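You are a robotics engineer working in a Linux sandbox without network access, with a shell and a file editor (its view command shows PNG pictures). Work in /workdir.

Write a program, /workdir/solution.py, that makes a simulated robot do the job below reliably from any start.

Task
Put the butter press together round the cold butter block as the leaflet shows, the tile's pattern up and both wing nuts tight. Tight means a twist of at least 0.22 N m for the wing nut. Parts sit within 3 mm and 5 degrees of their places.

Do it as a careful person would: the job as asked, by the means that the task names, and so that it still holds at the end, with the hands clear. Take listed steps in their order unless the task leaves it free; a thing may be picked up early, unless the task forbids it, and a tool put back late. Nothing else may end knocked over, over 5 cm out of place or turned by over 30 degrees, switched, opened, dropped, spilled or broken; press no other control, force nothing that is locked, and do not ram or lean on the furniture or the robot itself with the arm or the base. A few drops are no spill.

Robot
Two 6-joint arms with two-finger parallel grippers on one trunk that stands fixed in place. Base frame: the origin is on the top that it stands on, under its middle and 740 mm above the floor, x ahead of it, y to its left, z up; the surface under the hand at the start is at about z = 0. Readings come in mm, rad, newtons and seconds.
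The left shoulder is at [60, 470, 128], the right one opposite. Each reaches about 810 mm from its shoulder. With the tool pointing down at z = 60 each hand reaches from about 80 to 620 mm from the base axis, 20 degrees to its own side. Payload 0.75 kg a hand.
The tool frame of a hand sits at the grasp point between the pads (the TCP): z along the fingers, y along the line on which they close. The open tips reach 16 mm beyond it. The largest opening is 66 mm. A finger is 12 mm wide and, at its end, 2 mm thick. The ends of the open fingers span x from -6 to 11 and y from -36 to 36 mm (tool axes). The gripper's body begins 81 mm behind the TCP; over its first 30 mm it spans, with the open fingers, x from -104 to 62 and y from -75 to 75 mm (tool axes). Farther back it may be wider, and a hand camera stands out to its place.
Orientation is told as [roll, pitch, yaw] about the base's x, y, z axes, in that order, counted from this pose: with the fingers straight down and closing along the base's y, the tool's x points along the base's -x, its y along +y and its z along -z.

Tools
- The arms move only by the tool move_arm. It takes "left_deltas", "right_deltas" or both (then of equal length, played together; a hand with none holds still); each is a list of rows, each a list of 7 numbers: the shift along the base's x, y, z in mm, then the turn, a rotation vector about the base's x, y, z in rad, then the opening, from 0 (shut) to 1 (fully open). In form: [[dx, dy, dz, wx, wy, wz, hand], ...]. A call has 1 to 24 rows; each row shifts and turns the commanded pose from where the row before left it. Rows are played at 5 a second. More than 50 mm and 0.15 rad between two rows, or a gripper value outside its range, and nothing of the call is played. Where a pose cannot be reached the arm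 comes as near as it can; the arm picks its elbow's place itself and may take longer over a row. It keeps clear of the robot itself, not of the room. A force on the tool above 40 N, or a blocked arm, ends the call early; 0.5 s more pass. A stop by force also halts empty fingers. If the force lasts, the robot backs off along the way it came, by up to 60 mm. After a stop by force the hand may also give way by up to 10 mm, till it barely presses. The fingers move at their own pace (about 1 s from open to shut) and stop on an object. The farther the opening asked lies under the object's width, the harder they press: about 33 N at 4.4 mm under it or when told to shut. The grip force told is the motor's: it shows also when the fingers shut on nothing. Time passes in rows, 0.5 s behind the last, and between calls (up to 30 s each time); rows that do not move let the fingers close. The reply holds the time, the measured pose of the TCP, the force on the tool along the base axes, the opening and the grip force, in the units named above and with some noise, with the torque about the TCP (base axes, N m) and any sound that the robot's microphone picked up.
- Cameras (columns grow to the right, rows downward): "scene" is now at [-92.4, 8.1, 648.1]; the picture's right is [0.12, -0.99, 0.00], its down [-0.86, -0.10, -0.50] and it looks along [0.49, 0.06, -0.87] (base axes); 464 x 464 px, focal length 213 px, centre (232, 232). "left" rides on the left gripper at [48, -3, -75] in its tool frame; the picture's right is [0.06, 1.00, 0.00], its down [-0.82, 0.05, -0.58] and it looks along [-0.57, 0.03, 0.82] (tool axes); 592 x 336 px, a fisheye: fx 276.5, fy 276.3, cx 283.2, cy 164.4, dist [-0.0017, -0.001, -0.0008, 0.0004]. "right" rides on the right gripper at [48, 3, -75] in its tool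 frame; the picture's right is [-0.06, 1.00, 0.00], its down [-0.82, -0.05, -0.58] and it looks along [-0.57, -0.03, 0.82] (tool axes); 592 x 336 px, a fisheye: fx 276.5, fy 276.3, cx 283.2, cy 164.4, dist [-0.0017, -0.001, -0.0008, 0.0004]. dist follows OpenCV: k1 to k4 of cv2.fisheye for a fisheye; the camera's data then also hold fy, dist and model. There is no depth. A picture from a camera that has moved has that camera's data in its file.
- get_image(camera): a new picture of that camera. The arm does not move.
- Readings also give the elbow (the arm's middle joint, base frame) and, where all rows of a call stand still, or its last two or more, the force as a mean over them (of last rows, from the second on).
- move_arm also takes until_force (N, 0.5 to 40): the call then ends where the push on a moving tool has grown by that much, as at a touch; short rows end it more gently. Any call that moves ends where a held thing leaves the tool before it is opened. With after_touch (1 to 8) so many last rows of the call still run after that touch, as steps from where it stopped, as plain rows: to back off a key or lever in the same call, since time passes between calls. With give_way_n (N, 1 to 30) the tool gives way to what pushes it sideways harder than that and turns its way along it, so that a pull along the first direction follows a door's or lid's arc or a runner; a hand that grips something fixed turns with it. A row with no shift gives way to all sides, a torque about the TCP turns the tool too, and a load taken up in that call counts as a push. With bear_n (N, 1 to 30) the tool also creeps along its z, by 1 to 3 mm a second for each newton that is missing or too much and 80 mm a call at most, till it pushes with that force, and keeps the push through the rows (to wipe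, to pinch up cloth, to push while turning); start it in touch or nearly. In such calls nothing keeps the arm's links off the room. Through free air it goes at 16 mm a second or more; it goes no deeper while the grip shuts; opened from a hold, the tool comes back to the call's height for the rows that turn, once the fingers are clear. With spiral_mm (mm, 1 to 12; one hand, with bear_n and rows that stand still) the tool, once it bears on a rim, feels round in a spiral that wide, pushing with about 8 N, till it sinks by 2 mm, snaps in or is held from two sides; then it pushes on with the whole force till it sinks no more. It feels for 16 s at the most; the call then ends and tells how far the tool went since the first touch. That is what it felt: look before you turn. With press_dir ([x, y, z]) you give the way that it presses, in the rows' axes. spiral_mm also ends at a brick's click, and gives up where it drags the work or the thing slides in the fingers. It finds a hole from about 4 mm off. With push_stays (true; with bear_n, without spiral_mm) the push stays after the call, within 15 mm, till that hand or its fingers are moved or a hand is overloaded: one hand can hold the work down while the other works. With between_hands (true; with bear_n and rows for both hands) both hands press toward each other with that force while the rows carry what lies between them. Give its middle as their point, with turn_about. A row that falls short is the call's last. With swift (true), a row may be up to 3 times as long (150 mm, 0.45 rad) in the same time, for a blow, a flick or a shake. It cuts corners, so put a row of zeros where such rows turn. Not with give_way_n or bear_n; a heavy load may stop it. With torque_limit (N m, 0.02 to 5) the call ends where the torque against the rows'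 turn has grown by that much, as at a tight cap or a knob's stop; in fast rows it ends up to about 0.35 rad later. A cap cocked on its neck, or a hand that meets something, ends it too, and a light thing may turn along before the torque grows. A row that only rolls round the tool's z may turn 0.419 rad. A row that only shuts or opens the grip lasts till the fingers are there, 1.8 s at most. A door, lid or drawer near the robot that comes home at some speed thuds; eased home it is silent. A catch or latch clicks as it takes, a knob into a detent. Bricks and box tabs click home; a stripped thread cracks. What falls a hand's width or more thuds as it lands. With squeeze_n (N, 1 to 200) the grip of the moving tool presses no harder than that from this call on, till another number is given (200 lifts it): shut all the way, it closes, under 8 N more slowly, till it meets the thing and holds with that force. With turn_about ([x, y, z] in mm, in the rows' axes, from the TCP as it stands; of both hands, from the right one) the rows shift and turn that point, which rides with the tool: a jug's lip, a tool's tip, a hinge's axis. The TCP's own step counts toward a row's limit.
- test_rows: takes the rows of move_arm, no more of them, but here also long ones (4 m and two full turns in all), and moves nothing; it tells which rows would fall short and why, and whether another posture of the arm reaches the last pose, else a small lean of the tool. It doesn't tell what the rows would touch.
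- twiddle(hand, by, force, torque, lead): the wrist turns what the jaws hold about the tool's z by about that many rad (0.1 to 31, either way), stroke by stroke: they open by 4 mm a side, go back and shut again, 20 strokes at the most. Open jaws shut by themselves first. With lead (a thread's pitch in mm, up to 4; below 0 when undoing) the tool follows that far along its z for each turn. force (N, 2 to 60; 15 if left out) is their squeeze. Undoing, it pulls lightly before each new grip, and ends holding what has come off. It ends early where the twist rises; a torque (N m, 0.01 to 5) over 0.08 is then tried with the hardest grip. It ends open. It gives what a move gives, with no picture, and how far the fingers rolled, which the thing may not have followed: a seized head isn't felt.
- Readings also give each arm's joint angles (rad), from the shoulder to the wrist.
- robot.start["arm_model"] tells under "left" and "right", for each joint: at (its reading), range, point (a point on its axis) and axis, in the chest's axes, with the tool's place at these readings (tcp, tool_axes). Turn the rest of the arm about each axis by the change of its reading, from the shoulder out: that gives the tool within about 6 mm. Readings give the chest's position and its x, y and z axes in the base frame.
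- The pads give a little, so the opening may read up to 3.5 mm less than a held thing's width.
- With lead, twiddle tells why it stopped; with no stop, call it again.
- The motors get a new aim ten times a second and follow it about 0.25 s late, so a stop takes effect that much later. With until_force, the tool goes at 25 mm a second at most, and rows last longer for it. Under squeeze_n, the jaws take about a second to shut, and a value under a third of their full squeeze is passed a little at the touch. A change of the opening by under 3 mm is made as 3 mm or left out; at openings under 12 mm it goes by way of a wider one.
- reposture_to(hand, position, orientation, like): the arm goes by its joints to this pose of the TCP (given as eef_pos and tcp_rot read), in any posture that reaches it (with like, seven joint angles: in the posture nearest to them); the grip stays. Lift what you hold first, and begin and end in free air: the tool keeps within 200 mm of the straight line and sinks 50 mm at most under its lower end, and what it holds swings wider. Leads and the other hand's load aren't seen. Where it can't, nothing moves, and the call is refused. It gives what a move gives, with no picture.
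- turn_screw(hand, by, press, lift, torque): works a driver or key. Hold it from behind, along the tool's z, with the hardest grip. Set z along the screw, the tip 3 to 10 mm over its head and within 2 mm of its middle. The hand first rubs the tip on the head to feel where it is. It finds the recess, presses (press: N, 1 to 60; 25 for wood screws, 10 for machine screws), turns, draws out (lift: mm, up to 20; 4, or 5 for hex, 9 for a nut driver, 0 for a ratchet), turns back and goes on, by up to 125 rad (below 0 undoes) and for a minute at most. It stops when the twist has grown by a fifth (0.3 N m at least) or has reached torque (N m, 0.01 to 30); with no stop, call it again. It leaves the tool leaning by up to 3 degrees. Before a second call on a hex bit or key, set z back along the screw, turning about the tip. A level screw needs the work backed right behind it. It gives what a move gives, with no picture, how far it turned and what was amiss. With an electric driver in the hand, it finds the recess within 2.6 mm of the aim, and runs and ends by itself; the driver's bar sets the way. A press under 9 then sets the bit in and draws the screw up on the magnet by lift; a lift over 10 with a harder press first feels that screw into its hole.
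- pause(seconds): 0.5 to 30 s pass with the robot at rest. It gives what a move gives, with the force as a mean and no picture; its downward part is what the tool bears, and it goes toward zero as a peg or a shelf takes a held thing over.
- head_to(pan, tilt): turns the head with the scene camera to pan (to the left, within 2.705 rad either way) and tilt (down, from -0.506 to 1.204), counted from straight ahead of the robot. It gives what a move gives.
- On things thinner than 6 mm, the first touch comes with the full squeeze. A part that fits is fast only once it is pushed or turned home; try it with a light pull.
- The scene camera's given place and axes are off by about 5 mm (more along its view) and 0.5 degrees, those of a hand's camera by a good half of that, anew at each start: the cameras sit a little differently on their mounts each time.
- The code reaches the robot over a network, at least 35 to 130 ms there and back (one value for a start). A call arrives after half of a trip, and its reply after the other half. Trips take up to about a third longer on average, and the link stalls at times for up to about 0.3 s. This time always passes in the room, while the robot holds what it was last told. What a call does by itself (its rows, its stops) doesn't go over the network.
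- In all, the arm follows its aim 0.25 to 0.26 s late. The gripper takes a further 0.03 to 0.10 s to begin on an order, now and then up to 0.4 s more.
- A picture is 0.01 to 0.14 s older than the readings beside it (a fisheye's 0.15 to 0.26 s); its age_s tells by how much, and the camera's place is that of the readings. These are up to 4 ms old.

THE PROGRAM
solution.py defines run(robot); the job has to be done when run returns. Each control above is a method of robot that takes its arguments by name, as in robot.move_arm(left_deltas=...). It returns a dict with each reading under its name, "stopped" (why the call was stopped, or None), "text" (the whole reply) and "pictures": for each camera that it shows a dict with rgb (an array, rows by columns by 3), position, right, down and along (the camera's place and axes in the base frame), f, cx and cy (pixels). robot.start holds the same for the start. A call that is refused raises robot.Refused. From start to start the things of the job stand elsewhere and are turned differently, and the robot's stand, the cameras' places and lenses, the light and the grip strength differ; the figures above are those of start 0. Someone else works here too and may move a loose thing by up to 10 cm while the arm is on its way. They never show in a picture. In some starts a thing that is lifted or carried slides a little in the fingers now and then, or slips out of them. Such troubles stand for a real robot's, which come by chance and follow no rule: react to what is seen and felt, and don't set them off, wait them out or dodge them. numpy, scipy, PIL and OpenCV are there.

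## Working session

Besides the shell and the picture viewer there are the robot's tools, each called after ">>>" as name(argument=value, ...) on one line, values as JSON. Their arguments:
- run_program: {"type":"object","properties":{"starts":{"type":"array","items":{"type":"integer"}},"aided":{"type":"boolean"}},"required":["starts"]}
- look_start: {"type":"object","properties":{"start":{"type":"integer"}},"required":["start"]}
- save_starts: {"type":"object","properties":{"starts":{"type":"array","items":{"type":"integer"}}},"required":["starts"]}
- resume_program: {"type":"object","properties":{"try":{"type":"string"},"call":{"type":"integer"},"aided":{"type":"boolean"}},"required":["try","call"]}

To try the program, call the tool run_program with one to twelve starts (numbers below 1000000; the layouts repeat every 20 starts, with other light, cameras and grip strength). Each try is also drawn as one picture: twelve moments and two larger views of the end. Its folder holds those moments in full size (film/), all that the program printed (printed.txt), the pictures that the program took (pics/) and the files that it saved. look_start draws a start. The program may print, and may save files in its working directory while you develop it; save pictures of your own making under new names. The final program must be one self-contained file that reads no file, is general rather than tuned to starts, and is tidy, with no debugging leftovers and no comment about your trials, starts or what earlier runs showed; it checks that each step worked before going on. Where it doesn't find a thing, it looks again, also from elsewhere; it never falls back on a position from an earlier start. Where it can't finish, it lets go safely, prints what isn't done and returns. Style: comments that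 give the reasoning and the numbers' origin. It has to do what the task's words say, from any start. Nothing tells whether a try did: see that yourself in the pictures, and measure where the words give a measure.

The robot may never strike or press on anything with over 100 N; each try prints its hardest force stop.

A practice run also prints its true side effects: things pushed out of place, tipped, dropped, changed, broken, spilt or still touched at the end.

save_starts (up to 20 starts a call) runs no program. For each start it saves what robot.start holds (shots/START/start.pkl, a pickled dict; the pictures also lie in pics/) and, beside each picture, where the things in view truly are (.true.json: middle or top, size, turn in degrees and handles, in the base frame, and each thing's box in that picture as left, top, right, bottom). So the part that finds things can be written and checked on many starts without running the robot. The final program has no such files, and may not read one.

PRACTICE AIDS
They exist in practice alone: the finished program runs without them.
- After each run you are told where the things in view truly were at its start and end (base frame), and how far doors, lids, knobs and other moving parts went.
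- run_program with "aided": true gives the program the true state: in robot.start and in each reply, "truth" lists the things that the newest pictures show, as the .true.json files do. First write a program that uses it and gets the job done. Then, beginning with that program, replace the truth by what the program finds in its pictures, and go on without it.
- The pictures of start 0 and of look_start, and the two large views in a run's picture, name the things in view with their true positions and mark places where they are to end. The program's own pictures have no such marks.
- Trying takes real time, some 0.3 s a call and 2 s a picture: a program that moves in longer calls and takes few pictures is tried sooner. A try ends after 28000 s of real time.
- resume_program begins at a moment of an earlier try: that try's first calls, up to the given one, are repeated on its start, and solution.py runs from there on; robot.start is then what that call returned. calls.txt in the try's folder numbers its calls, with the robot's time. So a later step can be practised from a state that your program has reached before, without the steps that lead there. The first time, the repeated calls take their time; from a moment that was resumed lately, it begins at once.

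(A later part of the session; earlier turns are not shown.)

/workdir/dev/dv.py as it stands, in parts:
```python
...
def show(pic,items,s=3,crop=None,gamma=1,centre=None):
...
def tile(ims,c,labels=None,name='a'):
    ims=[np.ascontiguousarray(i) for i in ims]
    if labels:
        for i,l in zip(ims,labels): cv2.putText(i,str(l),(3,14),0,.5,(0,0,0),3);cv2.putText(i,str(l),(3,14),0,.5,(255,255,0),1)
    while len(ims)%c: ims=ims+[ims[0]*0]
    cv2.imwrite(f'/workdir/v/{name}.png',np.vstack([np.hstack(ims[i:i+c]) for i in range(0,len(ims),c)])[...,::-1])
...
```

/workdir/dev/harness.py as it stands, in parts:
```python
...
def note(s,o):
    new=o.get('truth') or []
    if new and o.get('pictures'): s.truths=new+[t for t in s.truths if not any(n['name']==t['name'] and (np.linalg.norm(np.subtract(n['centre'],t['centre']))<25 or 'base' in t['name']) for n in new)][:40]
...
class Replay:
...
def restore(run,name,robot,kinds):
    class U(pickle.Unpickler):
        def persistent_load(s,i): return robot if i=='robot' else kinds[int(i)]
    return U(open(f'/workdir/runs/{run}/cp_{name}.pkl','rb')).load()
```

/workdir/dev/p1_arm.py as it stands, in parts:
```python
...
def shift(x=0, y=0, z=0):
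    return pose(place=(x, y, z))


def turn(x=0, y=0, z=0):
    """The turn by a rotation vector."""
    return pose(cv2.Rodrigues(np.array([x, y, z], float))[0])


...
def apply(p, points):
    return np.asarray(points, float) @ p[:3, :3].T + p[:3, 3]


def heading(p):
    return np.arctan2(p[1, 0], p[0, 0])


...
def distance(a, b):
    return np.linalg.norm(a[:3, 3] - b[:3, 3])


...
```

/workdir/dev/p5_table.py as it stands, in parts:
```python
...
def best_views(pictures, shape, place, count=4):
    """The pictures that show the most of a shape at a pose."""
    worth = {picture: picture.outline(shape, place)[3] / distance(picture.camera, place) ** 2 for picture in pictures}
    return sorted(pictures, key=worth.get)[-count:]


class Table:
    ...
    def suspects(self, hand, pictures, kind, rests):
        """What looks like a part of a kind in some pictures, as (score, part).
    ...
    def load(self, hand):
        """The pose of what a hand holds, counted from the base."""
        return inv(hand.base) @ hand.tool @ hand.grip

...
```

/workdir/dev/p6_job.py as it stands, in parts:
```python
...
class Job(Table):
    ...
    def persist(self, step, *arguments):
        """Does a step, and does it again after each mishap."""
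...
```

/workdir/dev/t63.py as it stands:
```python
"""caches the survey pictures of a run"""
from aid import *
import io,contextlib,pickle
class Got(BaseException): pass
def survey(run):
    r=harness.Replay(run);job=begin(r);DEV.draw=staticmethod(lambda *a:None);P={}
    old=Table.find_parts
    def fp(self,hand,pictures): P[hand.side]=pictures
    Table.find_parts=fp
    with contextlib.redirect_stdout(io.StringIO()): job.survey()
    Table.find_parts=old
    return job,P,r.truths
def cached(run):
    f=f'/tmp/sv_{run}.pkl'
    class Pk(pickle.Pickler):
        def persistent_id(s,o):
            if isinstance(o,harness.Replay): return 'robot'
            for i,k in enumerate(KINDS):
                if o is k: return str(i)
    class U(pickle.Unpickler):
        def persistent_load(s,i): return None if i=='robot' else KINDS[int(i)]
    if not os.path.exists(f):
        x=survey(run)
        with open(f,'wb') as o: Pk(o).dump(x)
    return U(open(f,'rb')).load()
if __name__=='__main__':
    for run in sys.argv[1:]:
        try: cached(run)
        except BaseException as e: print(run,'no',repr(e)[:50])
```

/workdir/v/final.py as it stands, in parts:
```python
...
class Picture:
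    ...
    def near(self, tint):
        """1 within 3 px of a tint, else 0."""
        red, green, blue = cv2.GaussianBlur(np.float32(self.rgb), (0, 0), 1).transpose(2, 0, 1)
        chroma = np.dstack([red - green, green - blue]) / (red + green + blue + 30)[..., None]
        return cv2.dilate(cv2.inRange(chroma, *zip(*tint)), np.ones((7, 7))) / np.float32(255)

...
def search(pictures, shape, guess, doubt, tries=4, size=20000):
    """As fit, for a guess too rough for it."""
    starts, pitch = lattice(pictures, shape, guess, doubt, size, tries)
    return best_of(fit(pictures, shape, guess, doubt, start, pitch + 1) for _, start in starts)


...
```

View /workdir/v/a.png

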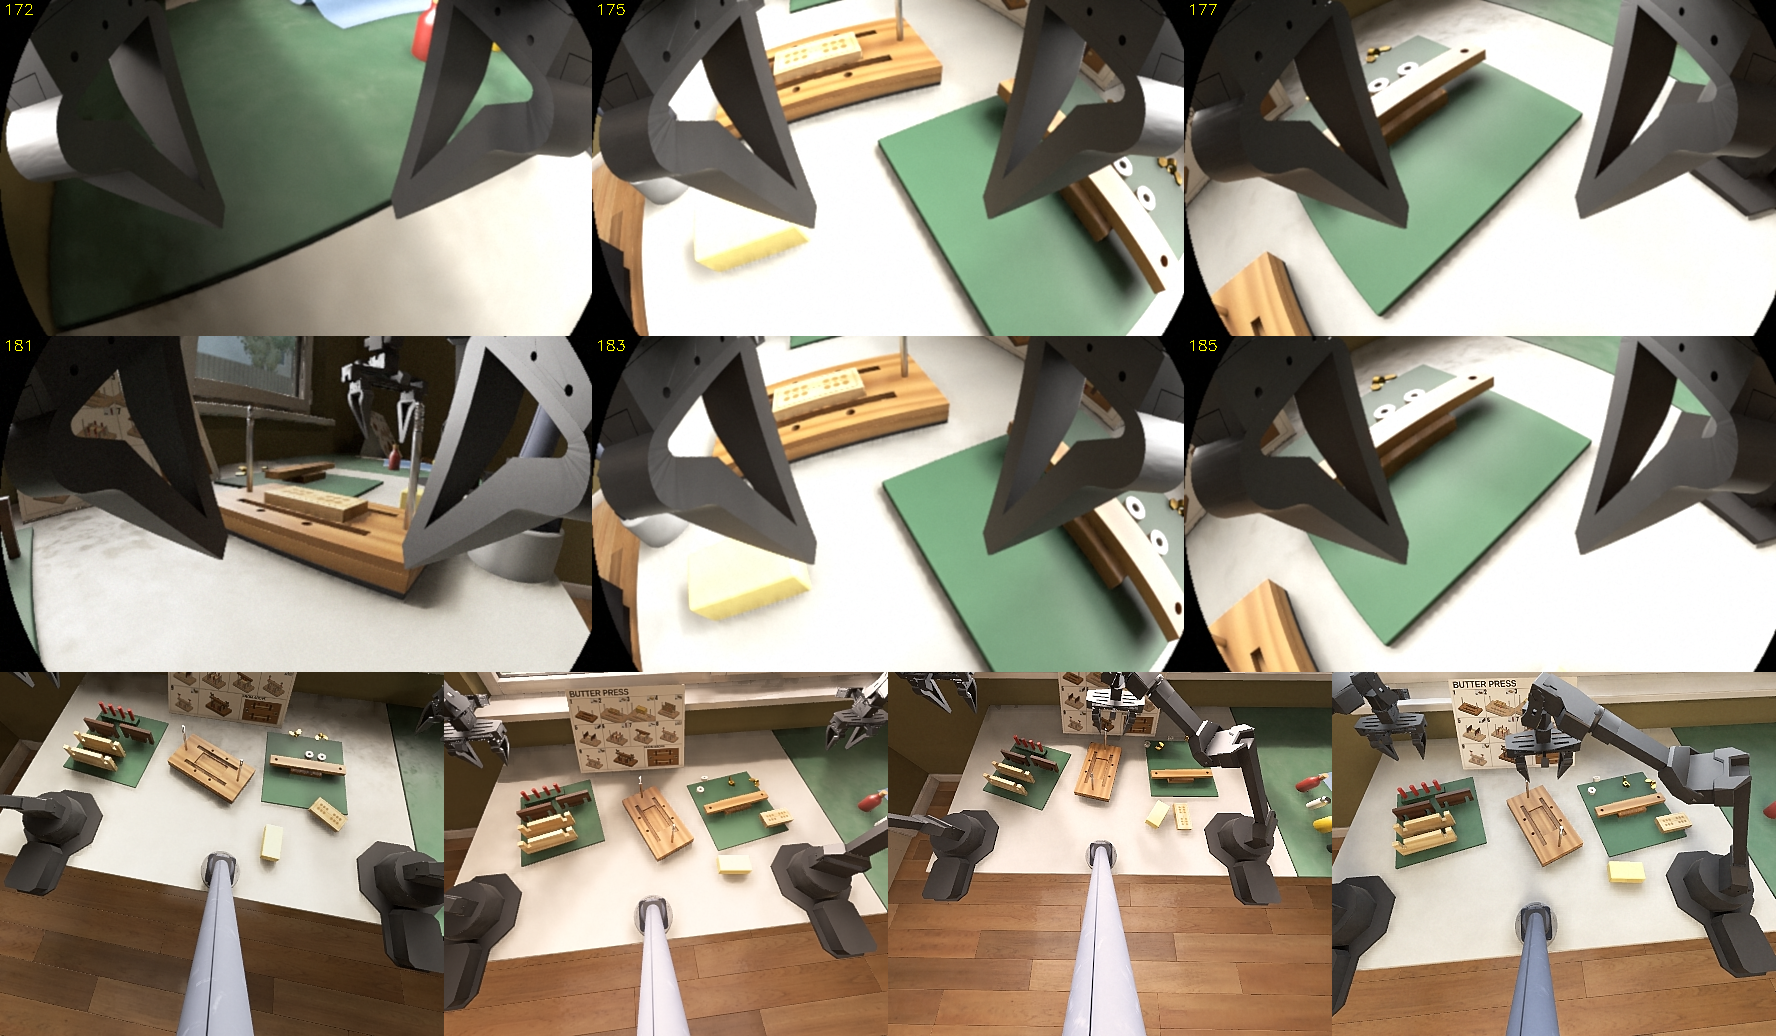

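```bash
cd /workdir
cd dev && cat > t66.py <<'E'
from t63 import *
import dv,copy
def yellow(p):
    red,green,blue=cv2.GaussianBlur(np.float32(p.rgb),(0,0),0.7).transpose(2,0,1)
    y=(np.minimum(red,green)-blue-1.3*np.maximum(red-green,0))/((red+green+blue)/3+30)
    q=copy.copy(p);q.rgb=np.repeat((np.clip((y-0.015)/0.2,0,1)**0.7*200+20)[...,None],3,2);return q
if __name__=='__main__':
    ims=[];lab=[]
    for run in sys.argv[1:]:
        job,P,tr=cached(run);t=[t for t in tr if 'block' in t['name']][0]
        M=shift(*t['centre'][:2],t['centre'][2]-17)@turn(z=np.radians(t['yaw']))
        for p in best_views(P['right'],BUTTER,M,2)[::-1]:
            for q in (p,yellow(p)): ims.append(cv2.resize(q.rgb.astype(np.uint8)[::-1,::-1],None,fx=.7,fy=.7,interpolation=cv2.INTER_AREA));lab.append(run[9:])
    dv.tile(ims,4,lab)
E
python3 t66.py 043_start103 043_start110 043_start119 039_start64 040_start74
```

```text
(no output)
```

View /workdir/v/a.png

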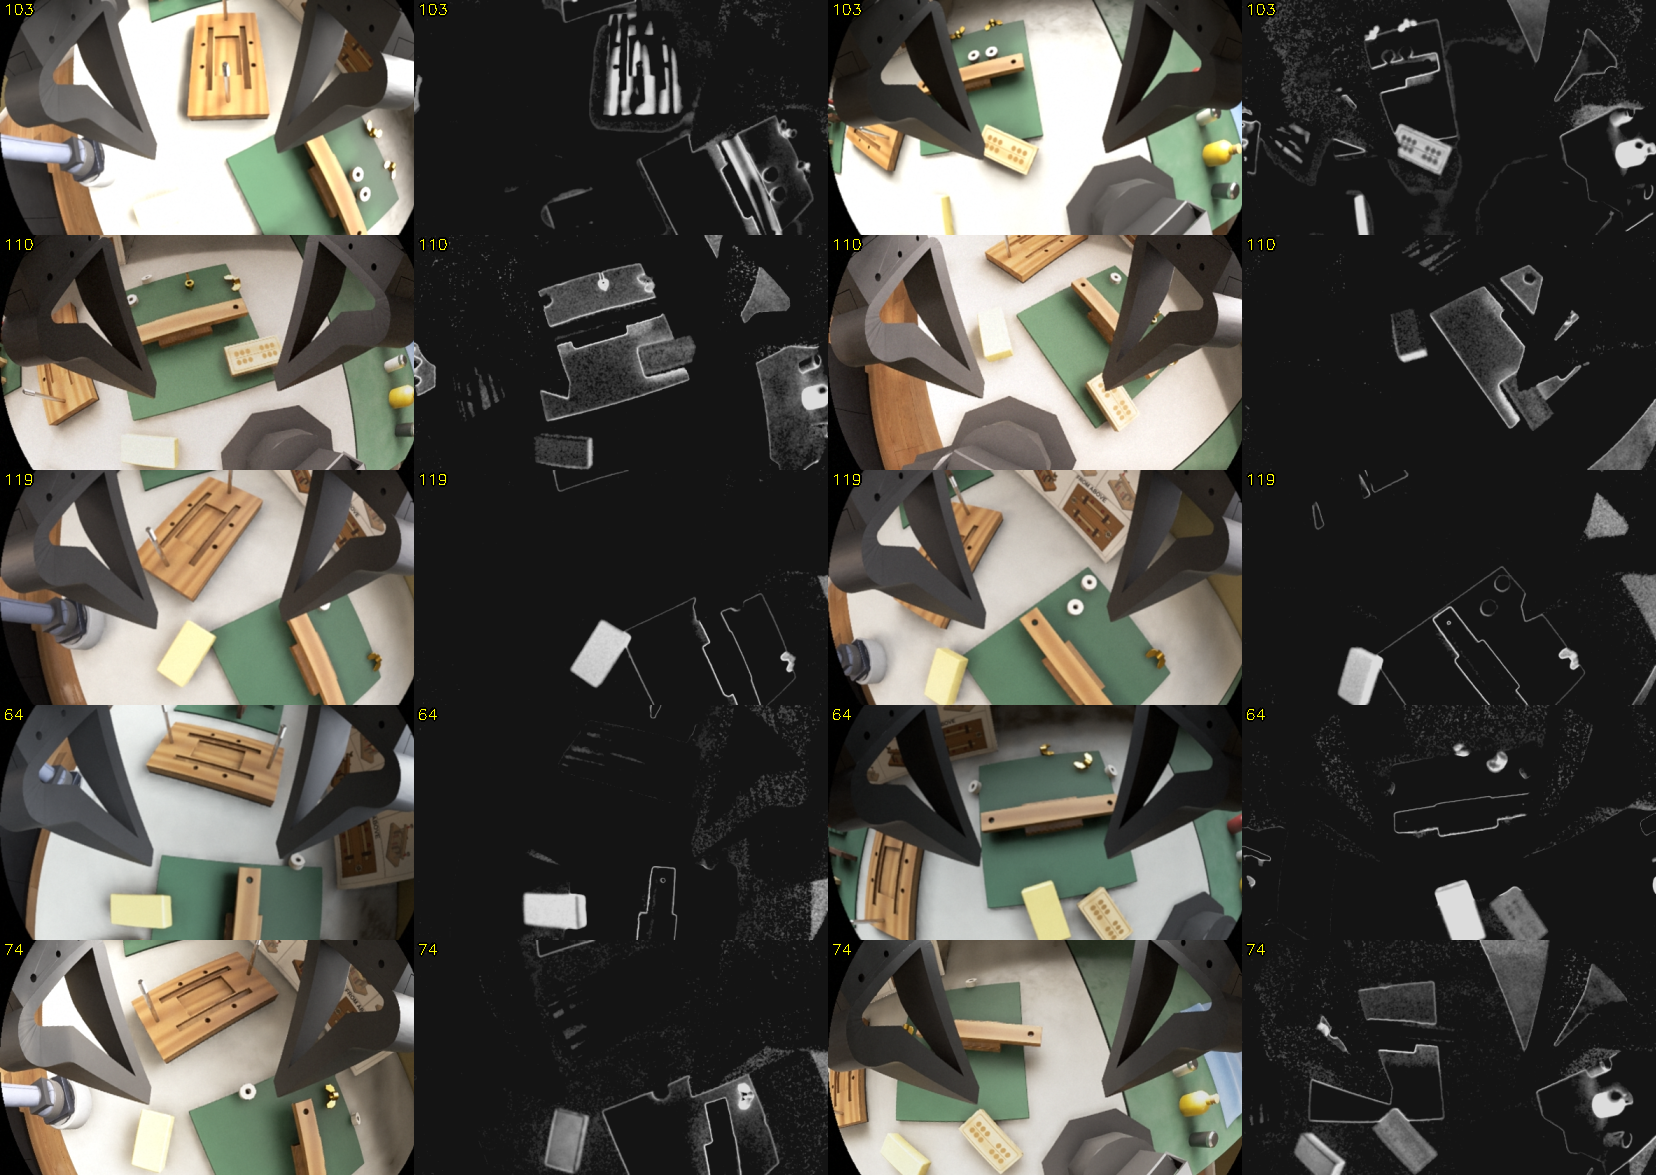

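```bash
cd /workdir/dev && cat > t67.py <<'E'
from t63 import *
import copy,glob
def yellow(p):
    red,green,blue=cv2.GaussianBlur(np.float32(p.rgb),(0,0),0.7).transpose(2,0,1)
    y=((red+green)/2-blue-1.8*np.abs(red-green))/((red+green+blue)/3+30)
    y=cv2.morphologyEx(y,cv2.MORPH_OPEN,np.ones((3,3)))
    q=copy.copy(p);q.rgb=np.repeat((np.clip((y-0.005)/0.2,0,1)**0.7*200+20)[...,None],3,2);return q
if __name__=='__main__':
  kind=KINDS[1];kind.tint=ANY_TINT;kind.plain=0.16
  for f in sorted(glob.glob('/tmp/sv_*.pkl'))[int(sys.argv[1])::2]:
    run=f[8:-4]
    job,P,tr=cached(run);t=[t for t in tr if 'block' in t['name']][0]
    job.loose=[]
    for k in (5,0):
        job.loose.append(max(job.suspects(job.right,P['right'],KINDS[k],[np.eye(4)]),key=lambda p:p[0])[1])
    S=job.suspects(job.right,[yellow(p) for p in P['right']],kind,[np.eye(4)])
    print(run,t['centre'],*[f"{s:.2f}@{np.linalg.norm(p.middle-t['centre']):.0f}"+(f"/{(np.degrees(heading(p.place))-t['yaw']+90)%180-90:.0f}" if np.linalg.norm(p.middle-t['centre'])<30 else '') for s,p in sorted(S,key=lambda p:-p[0])])
E
(python3 t67.py 0 & python3 t67.py 1; wait) | sort
```

```text
039_start61 [167.0, -146.0, 23.0] 0.68@5/-0 0.44@16/1 0.41@19/-1 0.41@50
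039_start63 [102.0, -129.0, 17.0] 0.57@7/1 0.50@27/3 0.44@16/-6 0.39@13/6
039_start64 [213.0, -187.0, 23.0] 0.55@9/1 0.44@389 0.42@465 0.35@25/-88
039_start65 [172.0, -161.0, 17.0] 0.73@6/1 0.48@7/3 0.44@15/-1 0.25@32
039_start66 [259.0, -212.0, 25.0] 0.66@7/-0 0.48@27/1 0.44@480 0.33@13/-0
039_start67 [198.0, -152.0, 22.0] 0.72@4/-1 0.58@592 0.42@581 0.36@16/2
039_start68 [270.0, -151.0, 25.0] 0.54@7/0 0.28@31 0.26@31 0.25@33
039_start69 [207.0, -218.0, 22.0] 0.64@3/-1 0.45@15/-1 0.42@30/-90 0.41@18/-1
039_start70 [115.0, -253.0, 17.0] 0.72@3/-0 0.51@12/-0 0.46@572 0.42@36
039_start71 [228.0, -234.0, 25.0] 0.66@2/-1 0.34@20/-1 0.32@31 0.32@508
040_start62 [253.0, -163.0, 25.0] 0.54@2/-1 0.44@339 0.40@54 0.36@15/-3
040_start65 [172.0, -161.0, 17.0] 0.68@6/1 0.64@5/0 0.42@9/3 0.26@31
040_start72 [244.0, -201.0, 25.0] 0.61@7/2 0.47@54 0.40@515 0.39@37
040_start73 [116.0, -309.0, 17.0] 0.60@1/1 0.40@11/1 0.32@14/1 0.18@41
040_start74 [134.0, -124.0, 17.0] 0.59@2/2 0.48@25/-3 0.41@50 0.41@18/-8
040_start75 [181.0, -210.0, 21.0] 0.75@4/-1 0.51@13/-1 0.38@16/-1 0.26@31
040_start78 [160.0, -183.0, 17.0] 0.57@4/0 0.41@19/-0 0.40@14/2 0.28@34
040_start79 [181.0, -119.0, 22.0] 0.69@2/1 0.45@16/1 0.39@18/2 0.30@53
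040_start80 [215.0, -218.0, 23.0] 0.66@2/0 0.42@33 0.37@503 0.35@533
040_start81 [167.0, -146.0, 23.0] 0.67@4/-1 0.50@18/-2 0.41@25/-0 0.34@40
040_start82 [253.0, -163.0, 25.0] 0.70@6/0 0.43@55 0.41@22/-1 0.40@20/0
040_start83 [102.0, -129.0, 17.0] 0.63@7/1 0.48@8/0 0.45@29/1 0.44@53
043_start101 [167.0, -146.0, 23.0] 0.66@4/-0 0.43@16/-1 0.38@25/2 0.34@41
043_start103 [102.0, -129.0, 17.0] 0.43@7/-0 0.36@587 0.36@611 0.33@8/0
043_start105 [172.0, -161.0, 17.0] 0.72@4/-0 0.50@20/-0 0.49@21/-0 0.48@46
043_start107 [198.0, -152.0, 22.0] 0.58@4/-0 0.41@16/0 0.39@31 0.33@17/-1
043_start108 [270.0, -151.0, 25.0] 0.61@3/1 0.40@21/-0 0.37@16/1 0.33@32
043_start109 [207.0, -218.0, 22.0] 0.64@2/-0 0.33@28/-89 0.28@33 0.26@54
043_start110 [115.0, -253.0, 17.0] 0.70@2/0 0.45@15/0 0.44@15/-1 0.26@33
043_start114 [134.0, -124.0, 17.0] 0.69@1/1 0.48@13/1 0.45@15/4 0.31@29/89
043_start116 [135.0, -222.0, 17.0] 0.76@3/-1 0.72@3/-1 0.48@20/-1 0.30@37
043_start117 [149.0, -202.0, 17.0] 0.62@5/-0 0.41@20/0 0.41@18/4 0.38@566
043_start118 [160.0, -183.0, 17.0] 0.63@3/0 0.45@441 0.39@13/-1 0.34@28/1
043_start119 [181.0, -119.0, 22.0] 0.65@2/1 0.37@20/3 0.30@53 0.23@29/-87
```

```bash
cd /workdir/dev && cat > t68.py <<'E'
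from t67 import *
import p5_table,p6_job,inspect as I
run=sys.argv[1]
cp=dict(l.split() for l in open(f'/workdir/runs/{run}/cp.txt'))
r=harness.Replay(run,int(cp.get('2',330)));job=harness.restore(run,'1',r,KINDS);T.robot=r;r.n=int(cp['1'])
for i in range(r.n+1):
    if isinstance(r.log[i][2],dict): harness.note(r,r.log[i][2])
DEV.draw=DEV.save=staticmethod(lambda *a:None)
out=[];S=search
def hook(pictures,shape,guess,*a,**k):
    f=S(pictures,shape,guess,*a,**k);who=I.stack()[1].function
    if shape is BUTTER and who in('inspect','grasp','sits','measure'):
        g=S([yellow(p) for p in pictures],shape,guess,*a,**k)
        t=[t for t in r.truths if 'block' in t['name']][0];far=np.linalg.norm(apply(guess,shape.middle)-t['centre'])
        if who in('inspect','grasp'): out.append(f"{who[0]}{'' if far<25 else 'X'}:{f.score:.2f}/{g.score:.2f}"+(f"(d{distance(f.place,g.place):.0f})" if far<25 else ''))
    return f
p5_table.search=p6_job.search=hook
try:
    with contextlib.redirect_stdout(io.StringIO()): job.persist(job.fit_part,KINDS[1],KINDS[1].seats[0])
except (harness.End,Mishap) as e: pass
print(run,*out)
E
ls -d ../runs/043_* | xargs -n1 basename | xargs -P2 -n1 python3 t68.py 2>&1 | sort | cut -c1-400
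```

```text
043_start101 i:0.61/0.58(d1) g:0.79/0.76(d0)
043_start103 iX:0.27/0.23 iX:0.17/0.24 iX:0.51/0.49 iX:0.48/0.52 gX:0.38/0.41 iX:0.46/0.48 gX:0.64/0.58 iX:0.44/0.44 gX:0.32/0.43 iX:0.41/0.40 gX:0.40/0.40 iX:0.38/0.42 gX:0.41/0.56 iX:0.48/0.42 iX:0.49/0.49
043_start105 i:0.61/0.72(d3) g:0.71/0.83(d0)
043_start107 i:0.76/0.63(d2) g:0.87/0.81(d4)
043_start108 i:0.74/0.57(d1) g:0.87/0.72(d1)
043_start109 i:0.73/0.60(d1) g:0.76/0.92(d1) i:0.63/0.62(d0) g:0.82/0.92(d1)
043_start110 iX:0.17/0.12 iX:0.60/0.63 iX:0.65/0.56 iX:0.39/0.31 gX:0.40/0.36 iX:0.56/0.38 gX:0.30/0.25 iX:0.35/0.29 gX:0.60/0.35 iX:0.59/0.28 gX:0.57/0.59 iX:0.43/0.33 gX:0.44/0.32 iX:0.43/0.31 gX:0.58/0.30 iX:0.59/0.40 gX:0.73/0.52
043_start114 i:0.66/0.76(d1) g:0.74/0.93(d1)
043_start116 i:0.58/0.69(d0) g:0.60/0.92(d1)
043_start117 iX:0.08/0.05 iX:0.45/0.12 iX:0.52/0.09 gX:0.47/0.20 iX:0.35/0.43 gX:0.74/0.49 iX:0.47/0.40 gX:0.70/0.50 iX:0.50/0.45 gX:0.78/0.49 iX:0.55/0.43 gX:0.68/0.51 iX:0.46/0.43 gX:0.67/0.51 iX:0.49/0.39 gX:0.52/0.30
043_start118 i:0.65/0.68(d1) g:0.81/0.86(d2) i:0.67/0.66(d1) i:0.67/0.59(d2) g:0.82/0.75(d4)
043_start119 iX:0.09/0.15 i:0.57/0.66(d1) i:0.56/0.55(d0) g:0.79/0.94(d1)
```

```bash
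cd /workdir/dev && cat > t69.py <<'E'
"""collects the butter's near looks of the 043 runs"""
from t67 import *
import p5_table,p6_job,inspect as I
DEV.draw=DEV.save=staticmethod(lambda *a:None)
S=search;C=[]
def hook(pictures,shape,guess,*a,**k):
    f=S(pictures,shape,guess,*a,**k);who=I.stack()[1].function
    if shape is BUTTER and who in('inspect','grasp'):
        t=[t for t in r.truths if 'block' in t['name']][0];far=np.linalg.norm(apply(guess,shape.middle)-t['centre'])
        ps=[copy.copy(p) for p in pictures]
        for p in ps: del p.hand
        C.append((run,who,far<25,ps,guess,a))
    return f
p5_table.search=p6_job.search=hook
for d in sorted(glob.glob('/workdir/runs/043_*')):
    run=d.split('/')[-1]
    cp=dict(l.split() for l in open(f'/workdir/runs/{run}/cp.txt'))
    r=harness.Replay(run,int(cp.get('2',260)));job=harness.restore(run,'1',r,KINDS);T.robot=r;r.n=int(cp['1'])
    for i in range(r.n+1):
        if isinstance(r.log[i][2],dict): harness.note(r,r.log[i][2])
    try:
        with contextlib.redirect_stdout(io.StringIO()): job.persist(job.fit_part,KINDS[1],KINDS[1].seats[0])
    except (harness.End,Mishap) as e: pass
pickle.dump(C,open('/tmp/near.pkl','wb'));print(len(C))
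E
python3 t69.py; cat > t70.py <<'E'
from t67 import *
import dv
C=pickle.load(open('/tmp/near.pkl','rb'))
ims=[];lab=[]
for i,(run,who,true,ps,guess,a) in enumerate(C):
    if who=='inspect' and not true:
        ys=[yellow(p) for p in ps];f=search(ys,BUTTER,guess,*a)
        if f.score>0.4 and sum(l.startswith(run[9:]) for l in lab)<8:
            for p,y in zip(ps,ys):
                for q in (p,y): ims.append(cv2.resize(dv.show(q,[(BUTTER,f.place)],1),None,fx=.7,fy=.7,interpolation=cv2.INTER_AREA));lab.append(f'{run[9:]} {f.score:.2f}')
dv.tile(ims[:20],4,lab[:20])
E
python3 t70.py
```

```text
56
```

View /workdir/v/a.png

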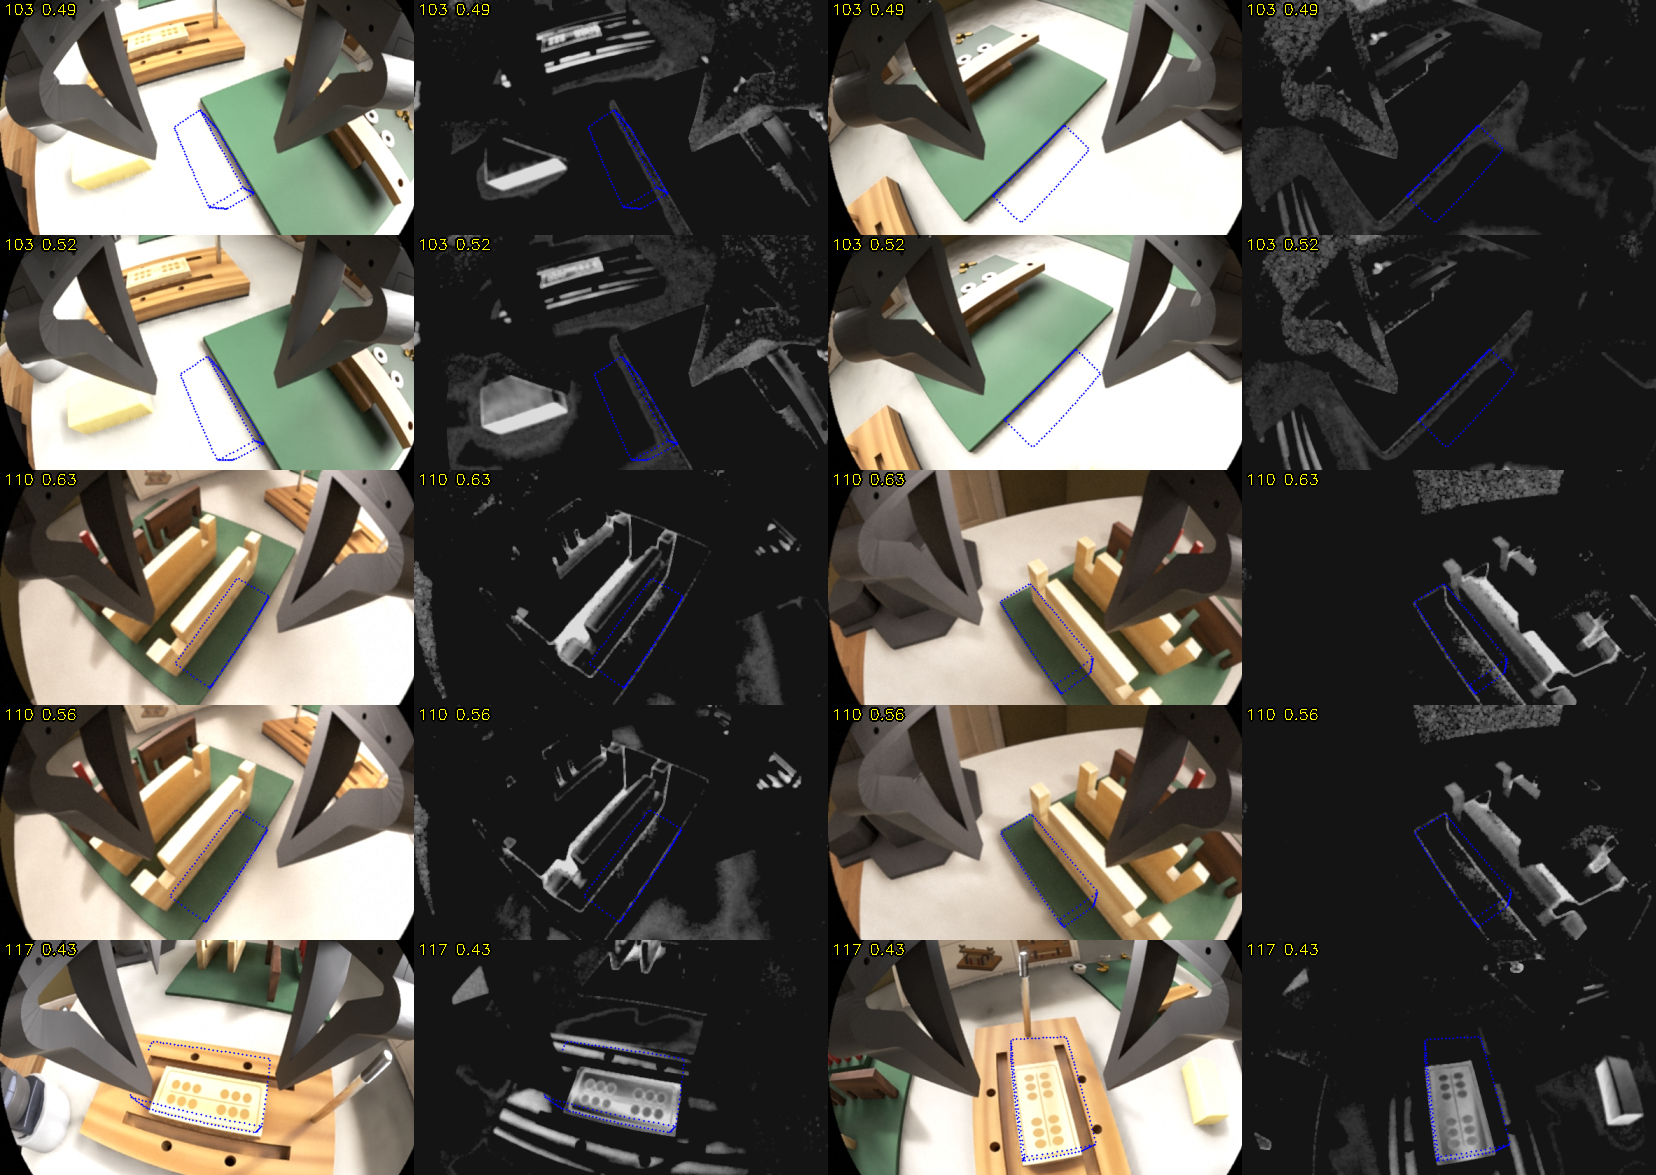

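```bash
cd /workdir; ls; ls dev | head -150; wc -l dev/p?_*.py
```

```text
dev
dev_old1
dev_old2
dev_old3
dev_old4
dev_old5
dev_old6
mont.py
pics
pm.py
runs
shots
solution.py
start0
v
__pycache__
aid.py
bench.py
bt.py
build.py
bun.py
dlib.py
dv.py
e60.py
ed.py
ex.py
fit0.py
harness.py
head.txt
lg.py
mock.py
mv.py
p1_arm.py
p2_vision.py
p3_parts.py
p4_hand.py
p5_table.py
p6_job.py
pv.py
sc.py
sd.py
sp.py
st.py
sv.py
t1.py
t10.py
t11.py
t12.py
t13.py
t14.py
t15.py
t16.py
t17.py
t18.py
t19.py
t2.py
t20.py
t21.py
t22.py
t23.py
t24.py
t25.py
t26.py
t27.py
t28.py
t29.py
t3.py
t30.py
t31.py
t32.py
t33.py
t34.py
t35.py
t36.py
t37.py
t38.py
t39.py
t4.py
t40.py
t41.py
t42.py
t43.py
t44.py
t45.py
t46.py
t47.py
t48.py
t49.py
t5.py
t50.py
t51.py
t52.py
t53.py
t54.py
t6.py
t60.py
t61.py
t62.py
t63.py
t64.py
t65.py
t66.py
t67.py
t68.py
t69.py
t7.py
t70.py
t8.py
t9.py
tx.py
vis0.py
   231 dev/p1_arm.py
   330 dev/p2_vision.py
   209 dev/p3_parts.py
   196 dev/p4_hand.py
   361 dev/p5_table.py
   653 dev/p6_job.py
  1980 total
```

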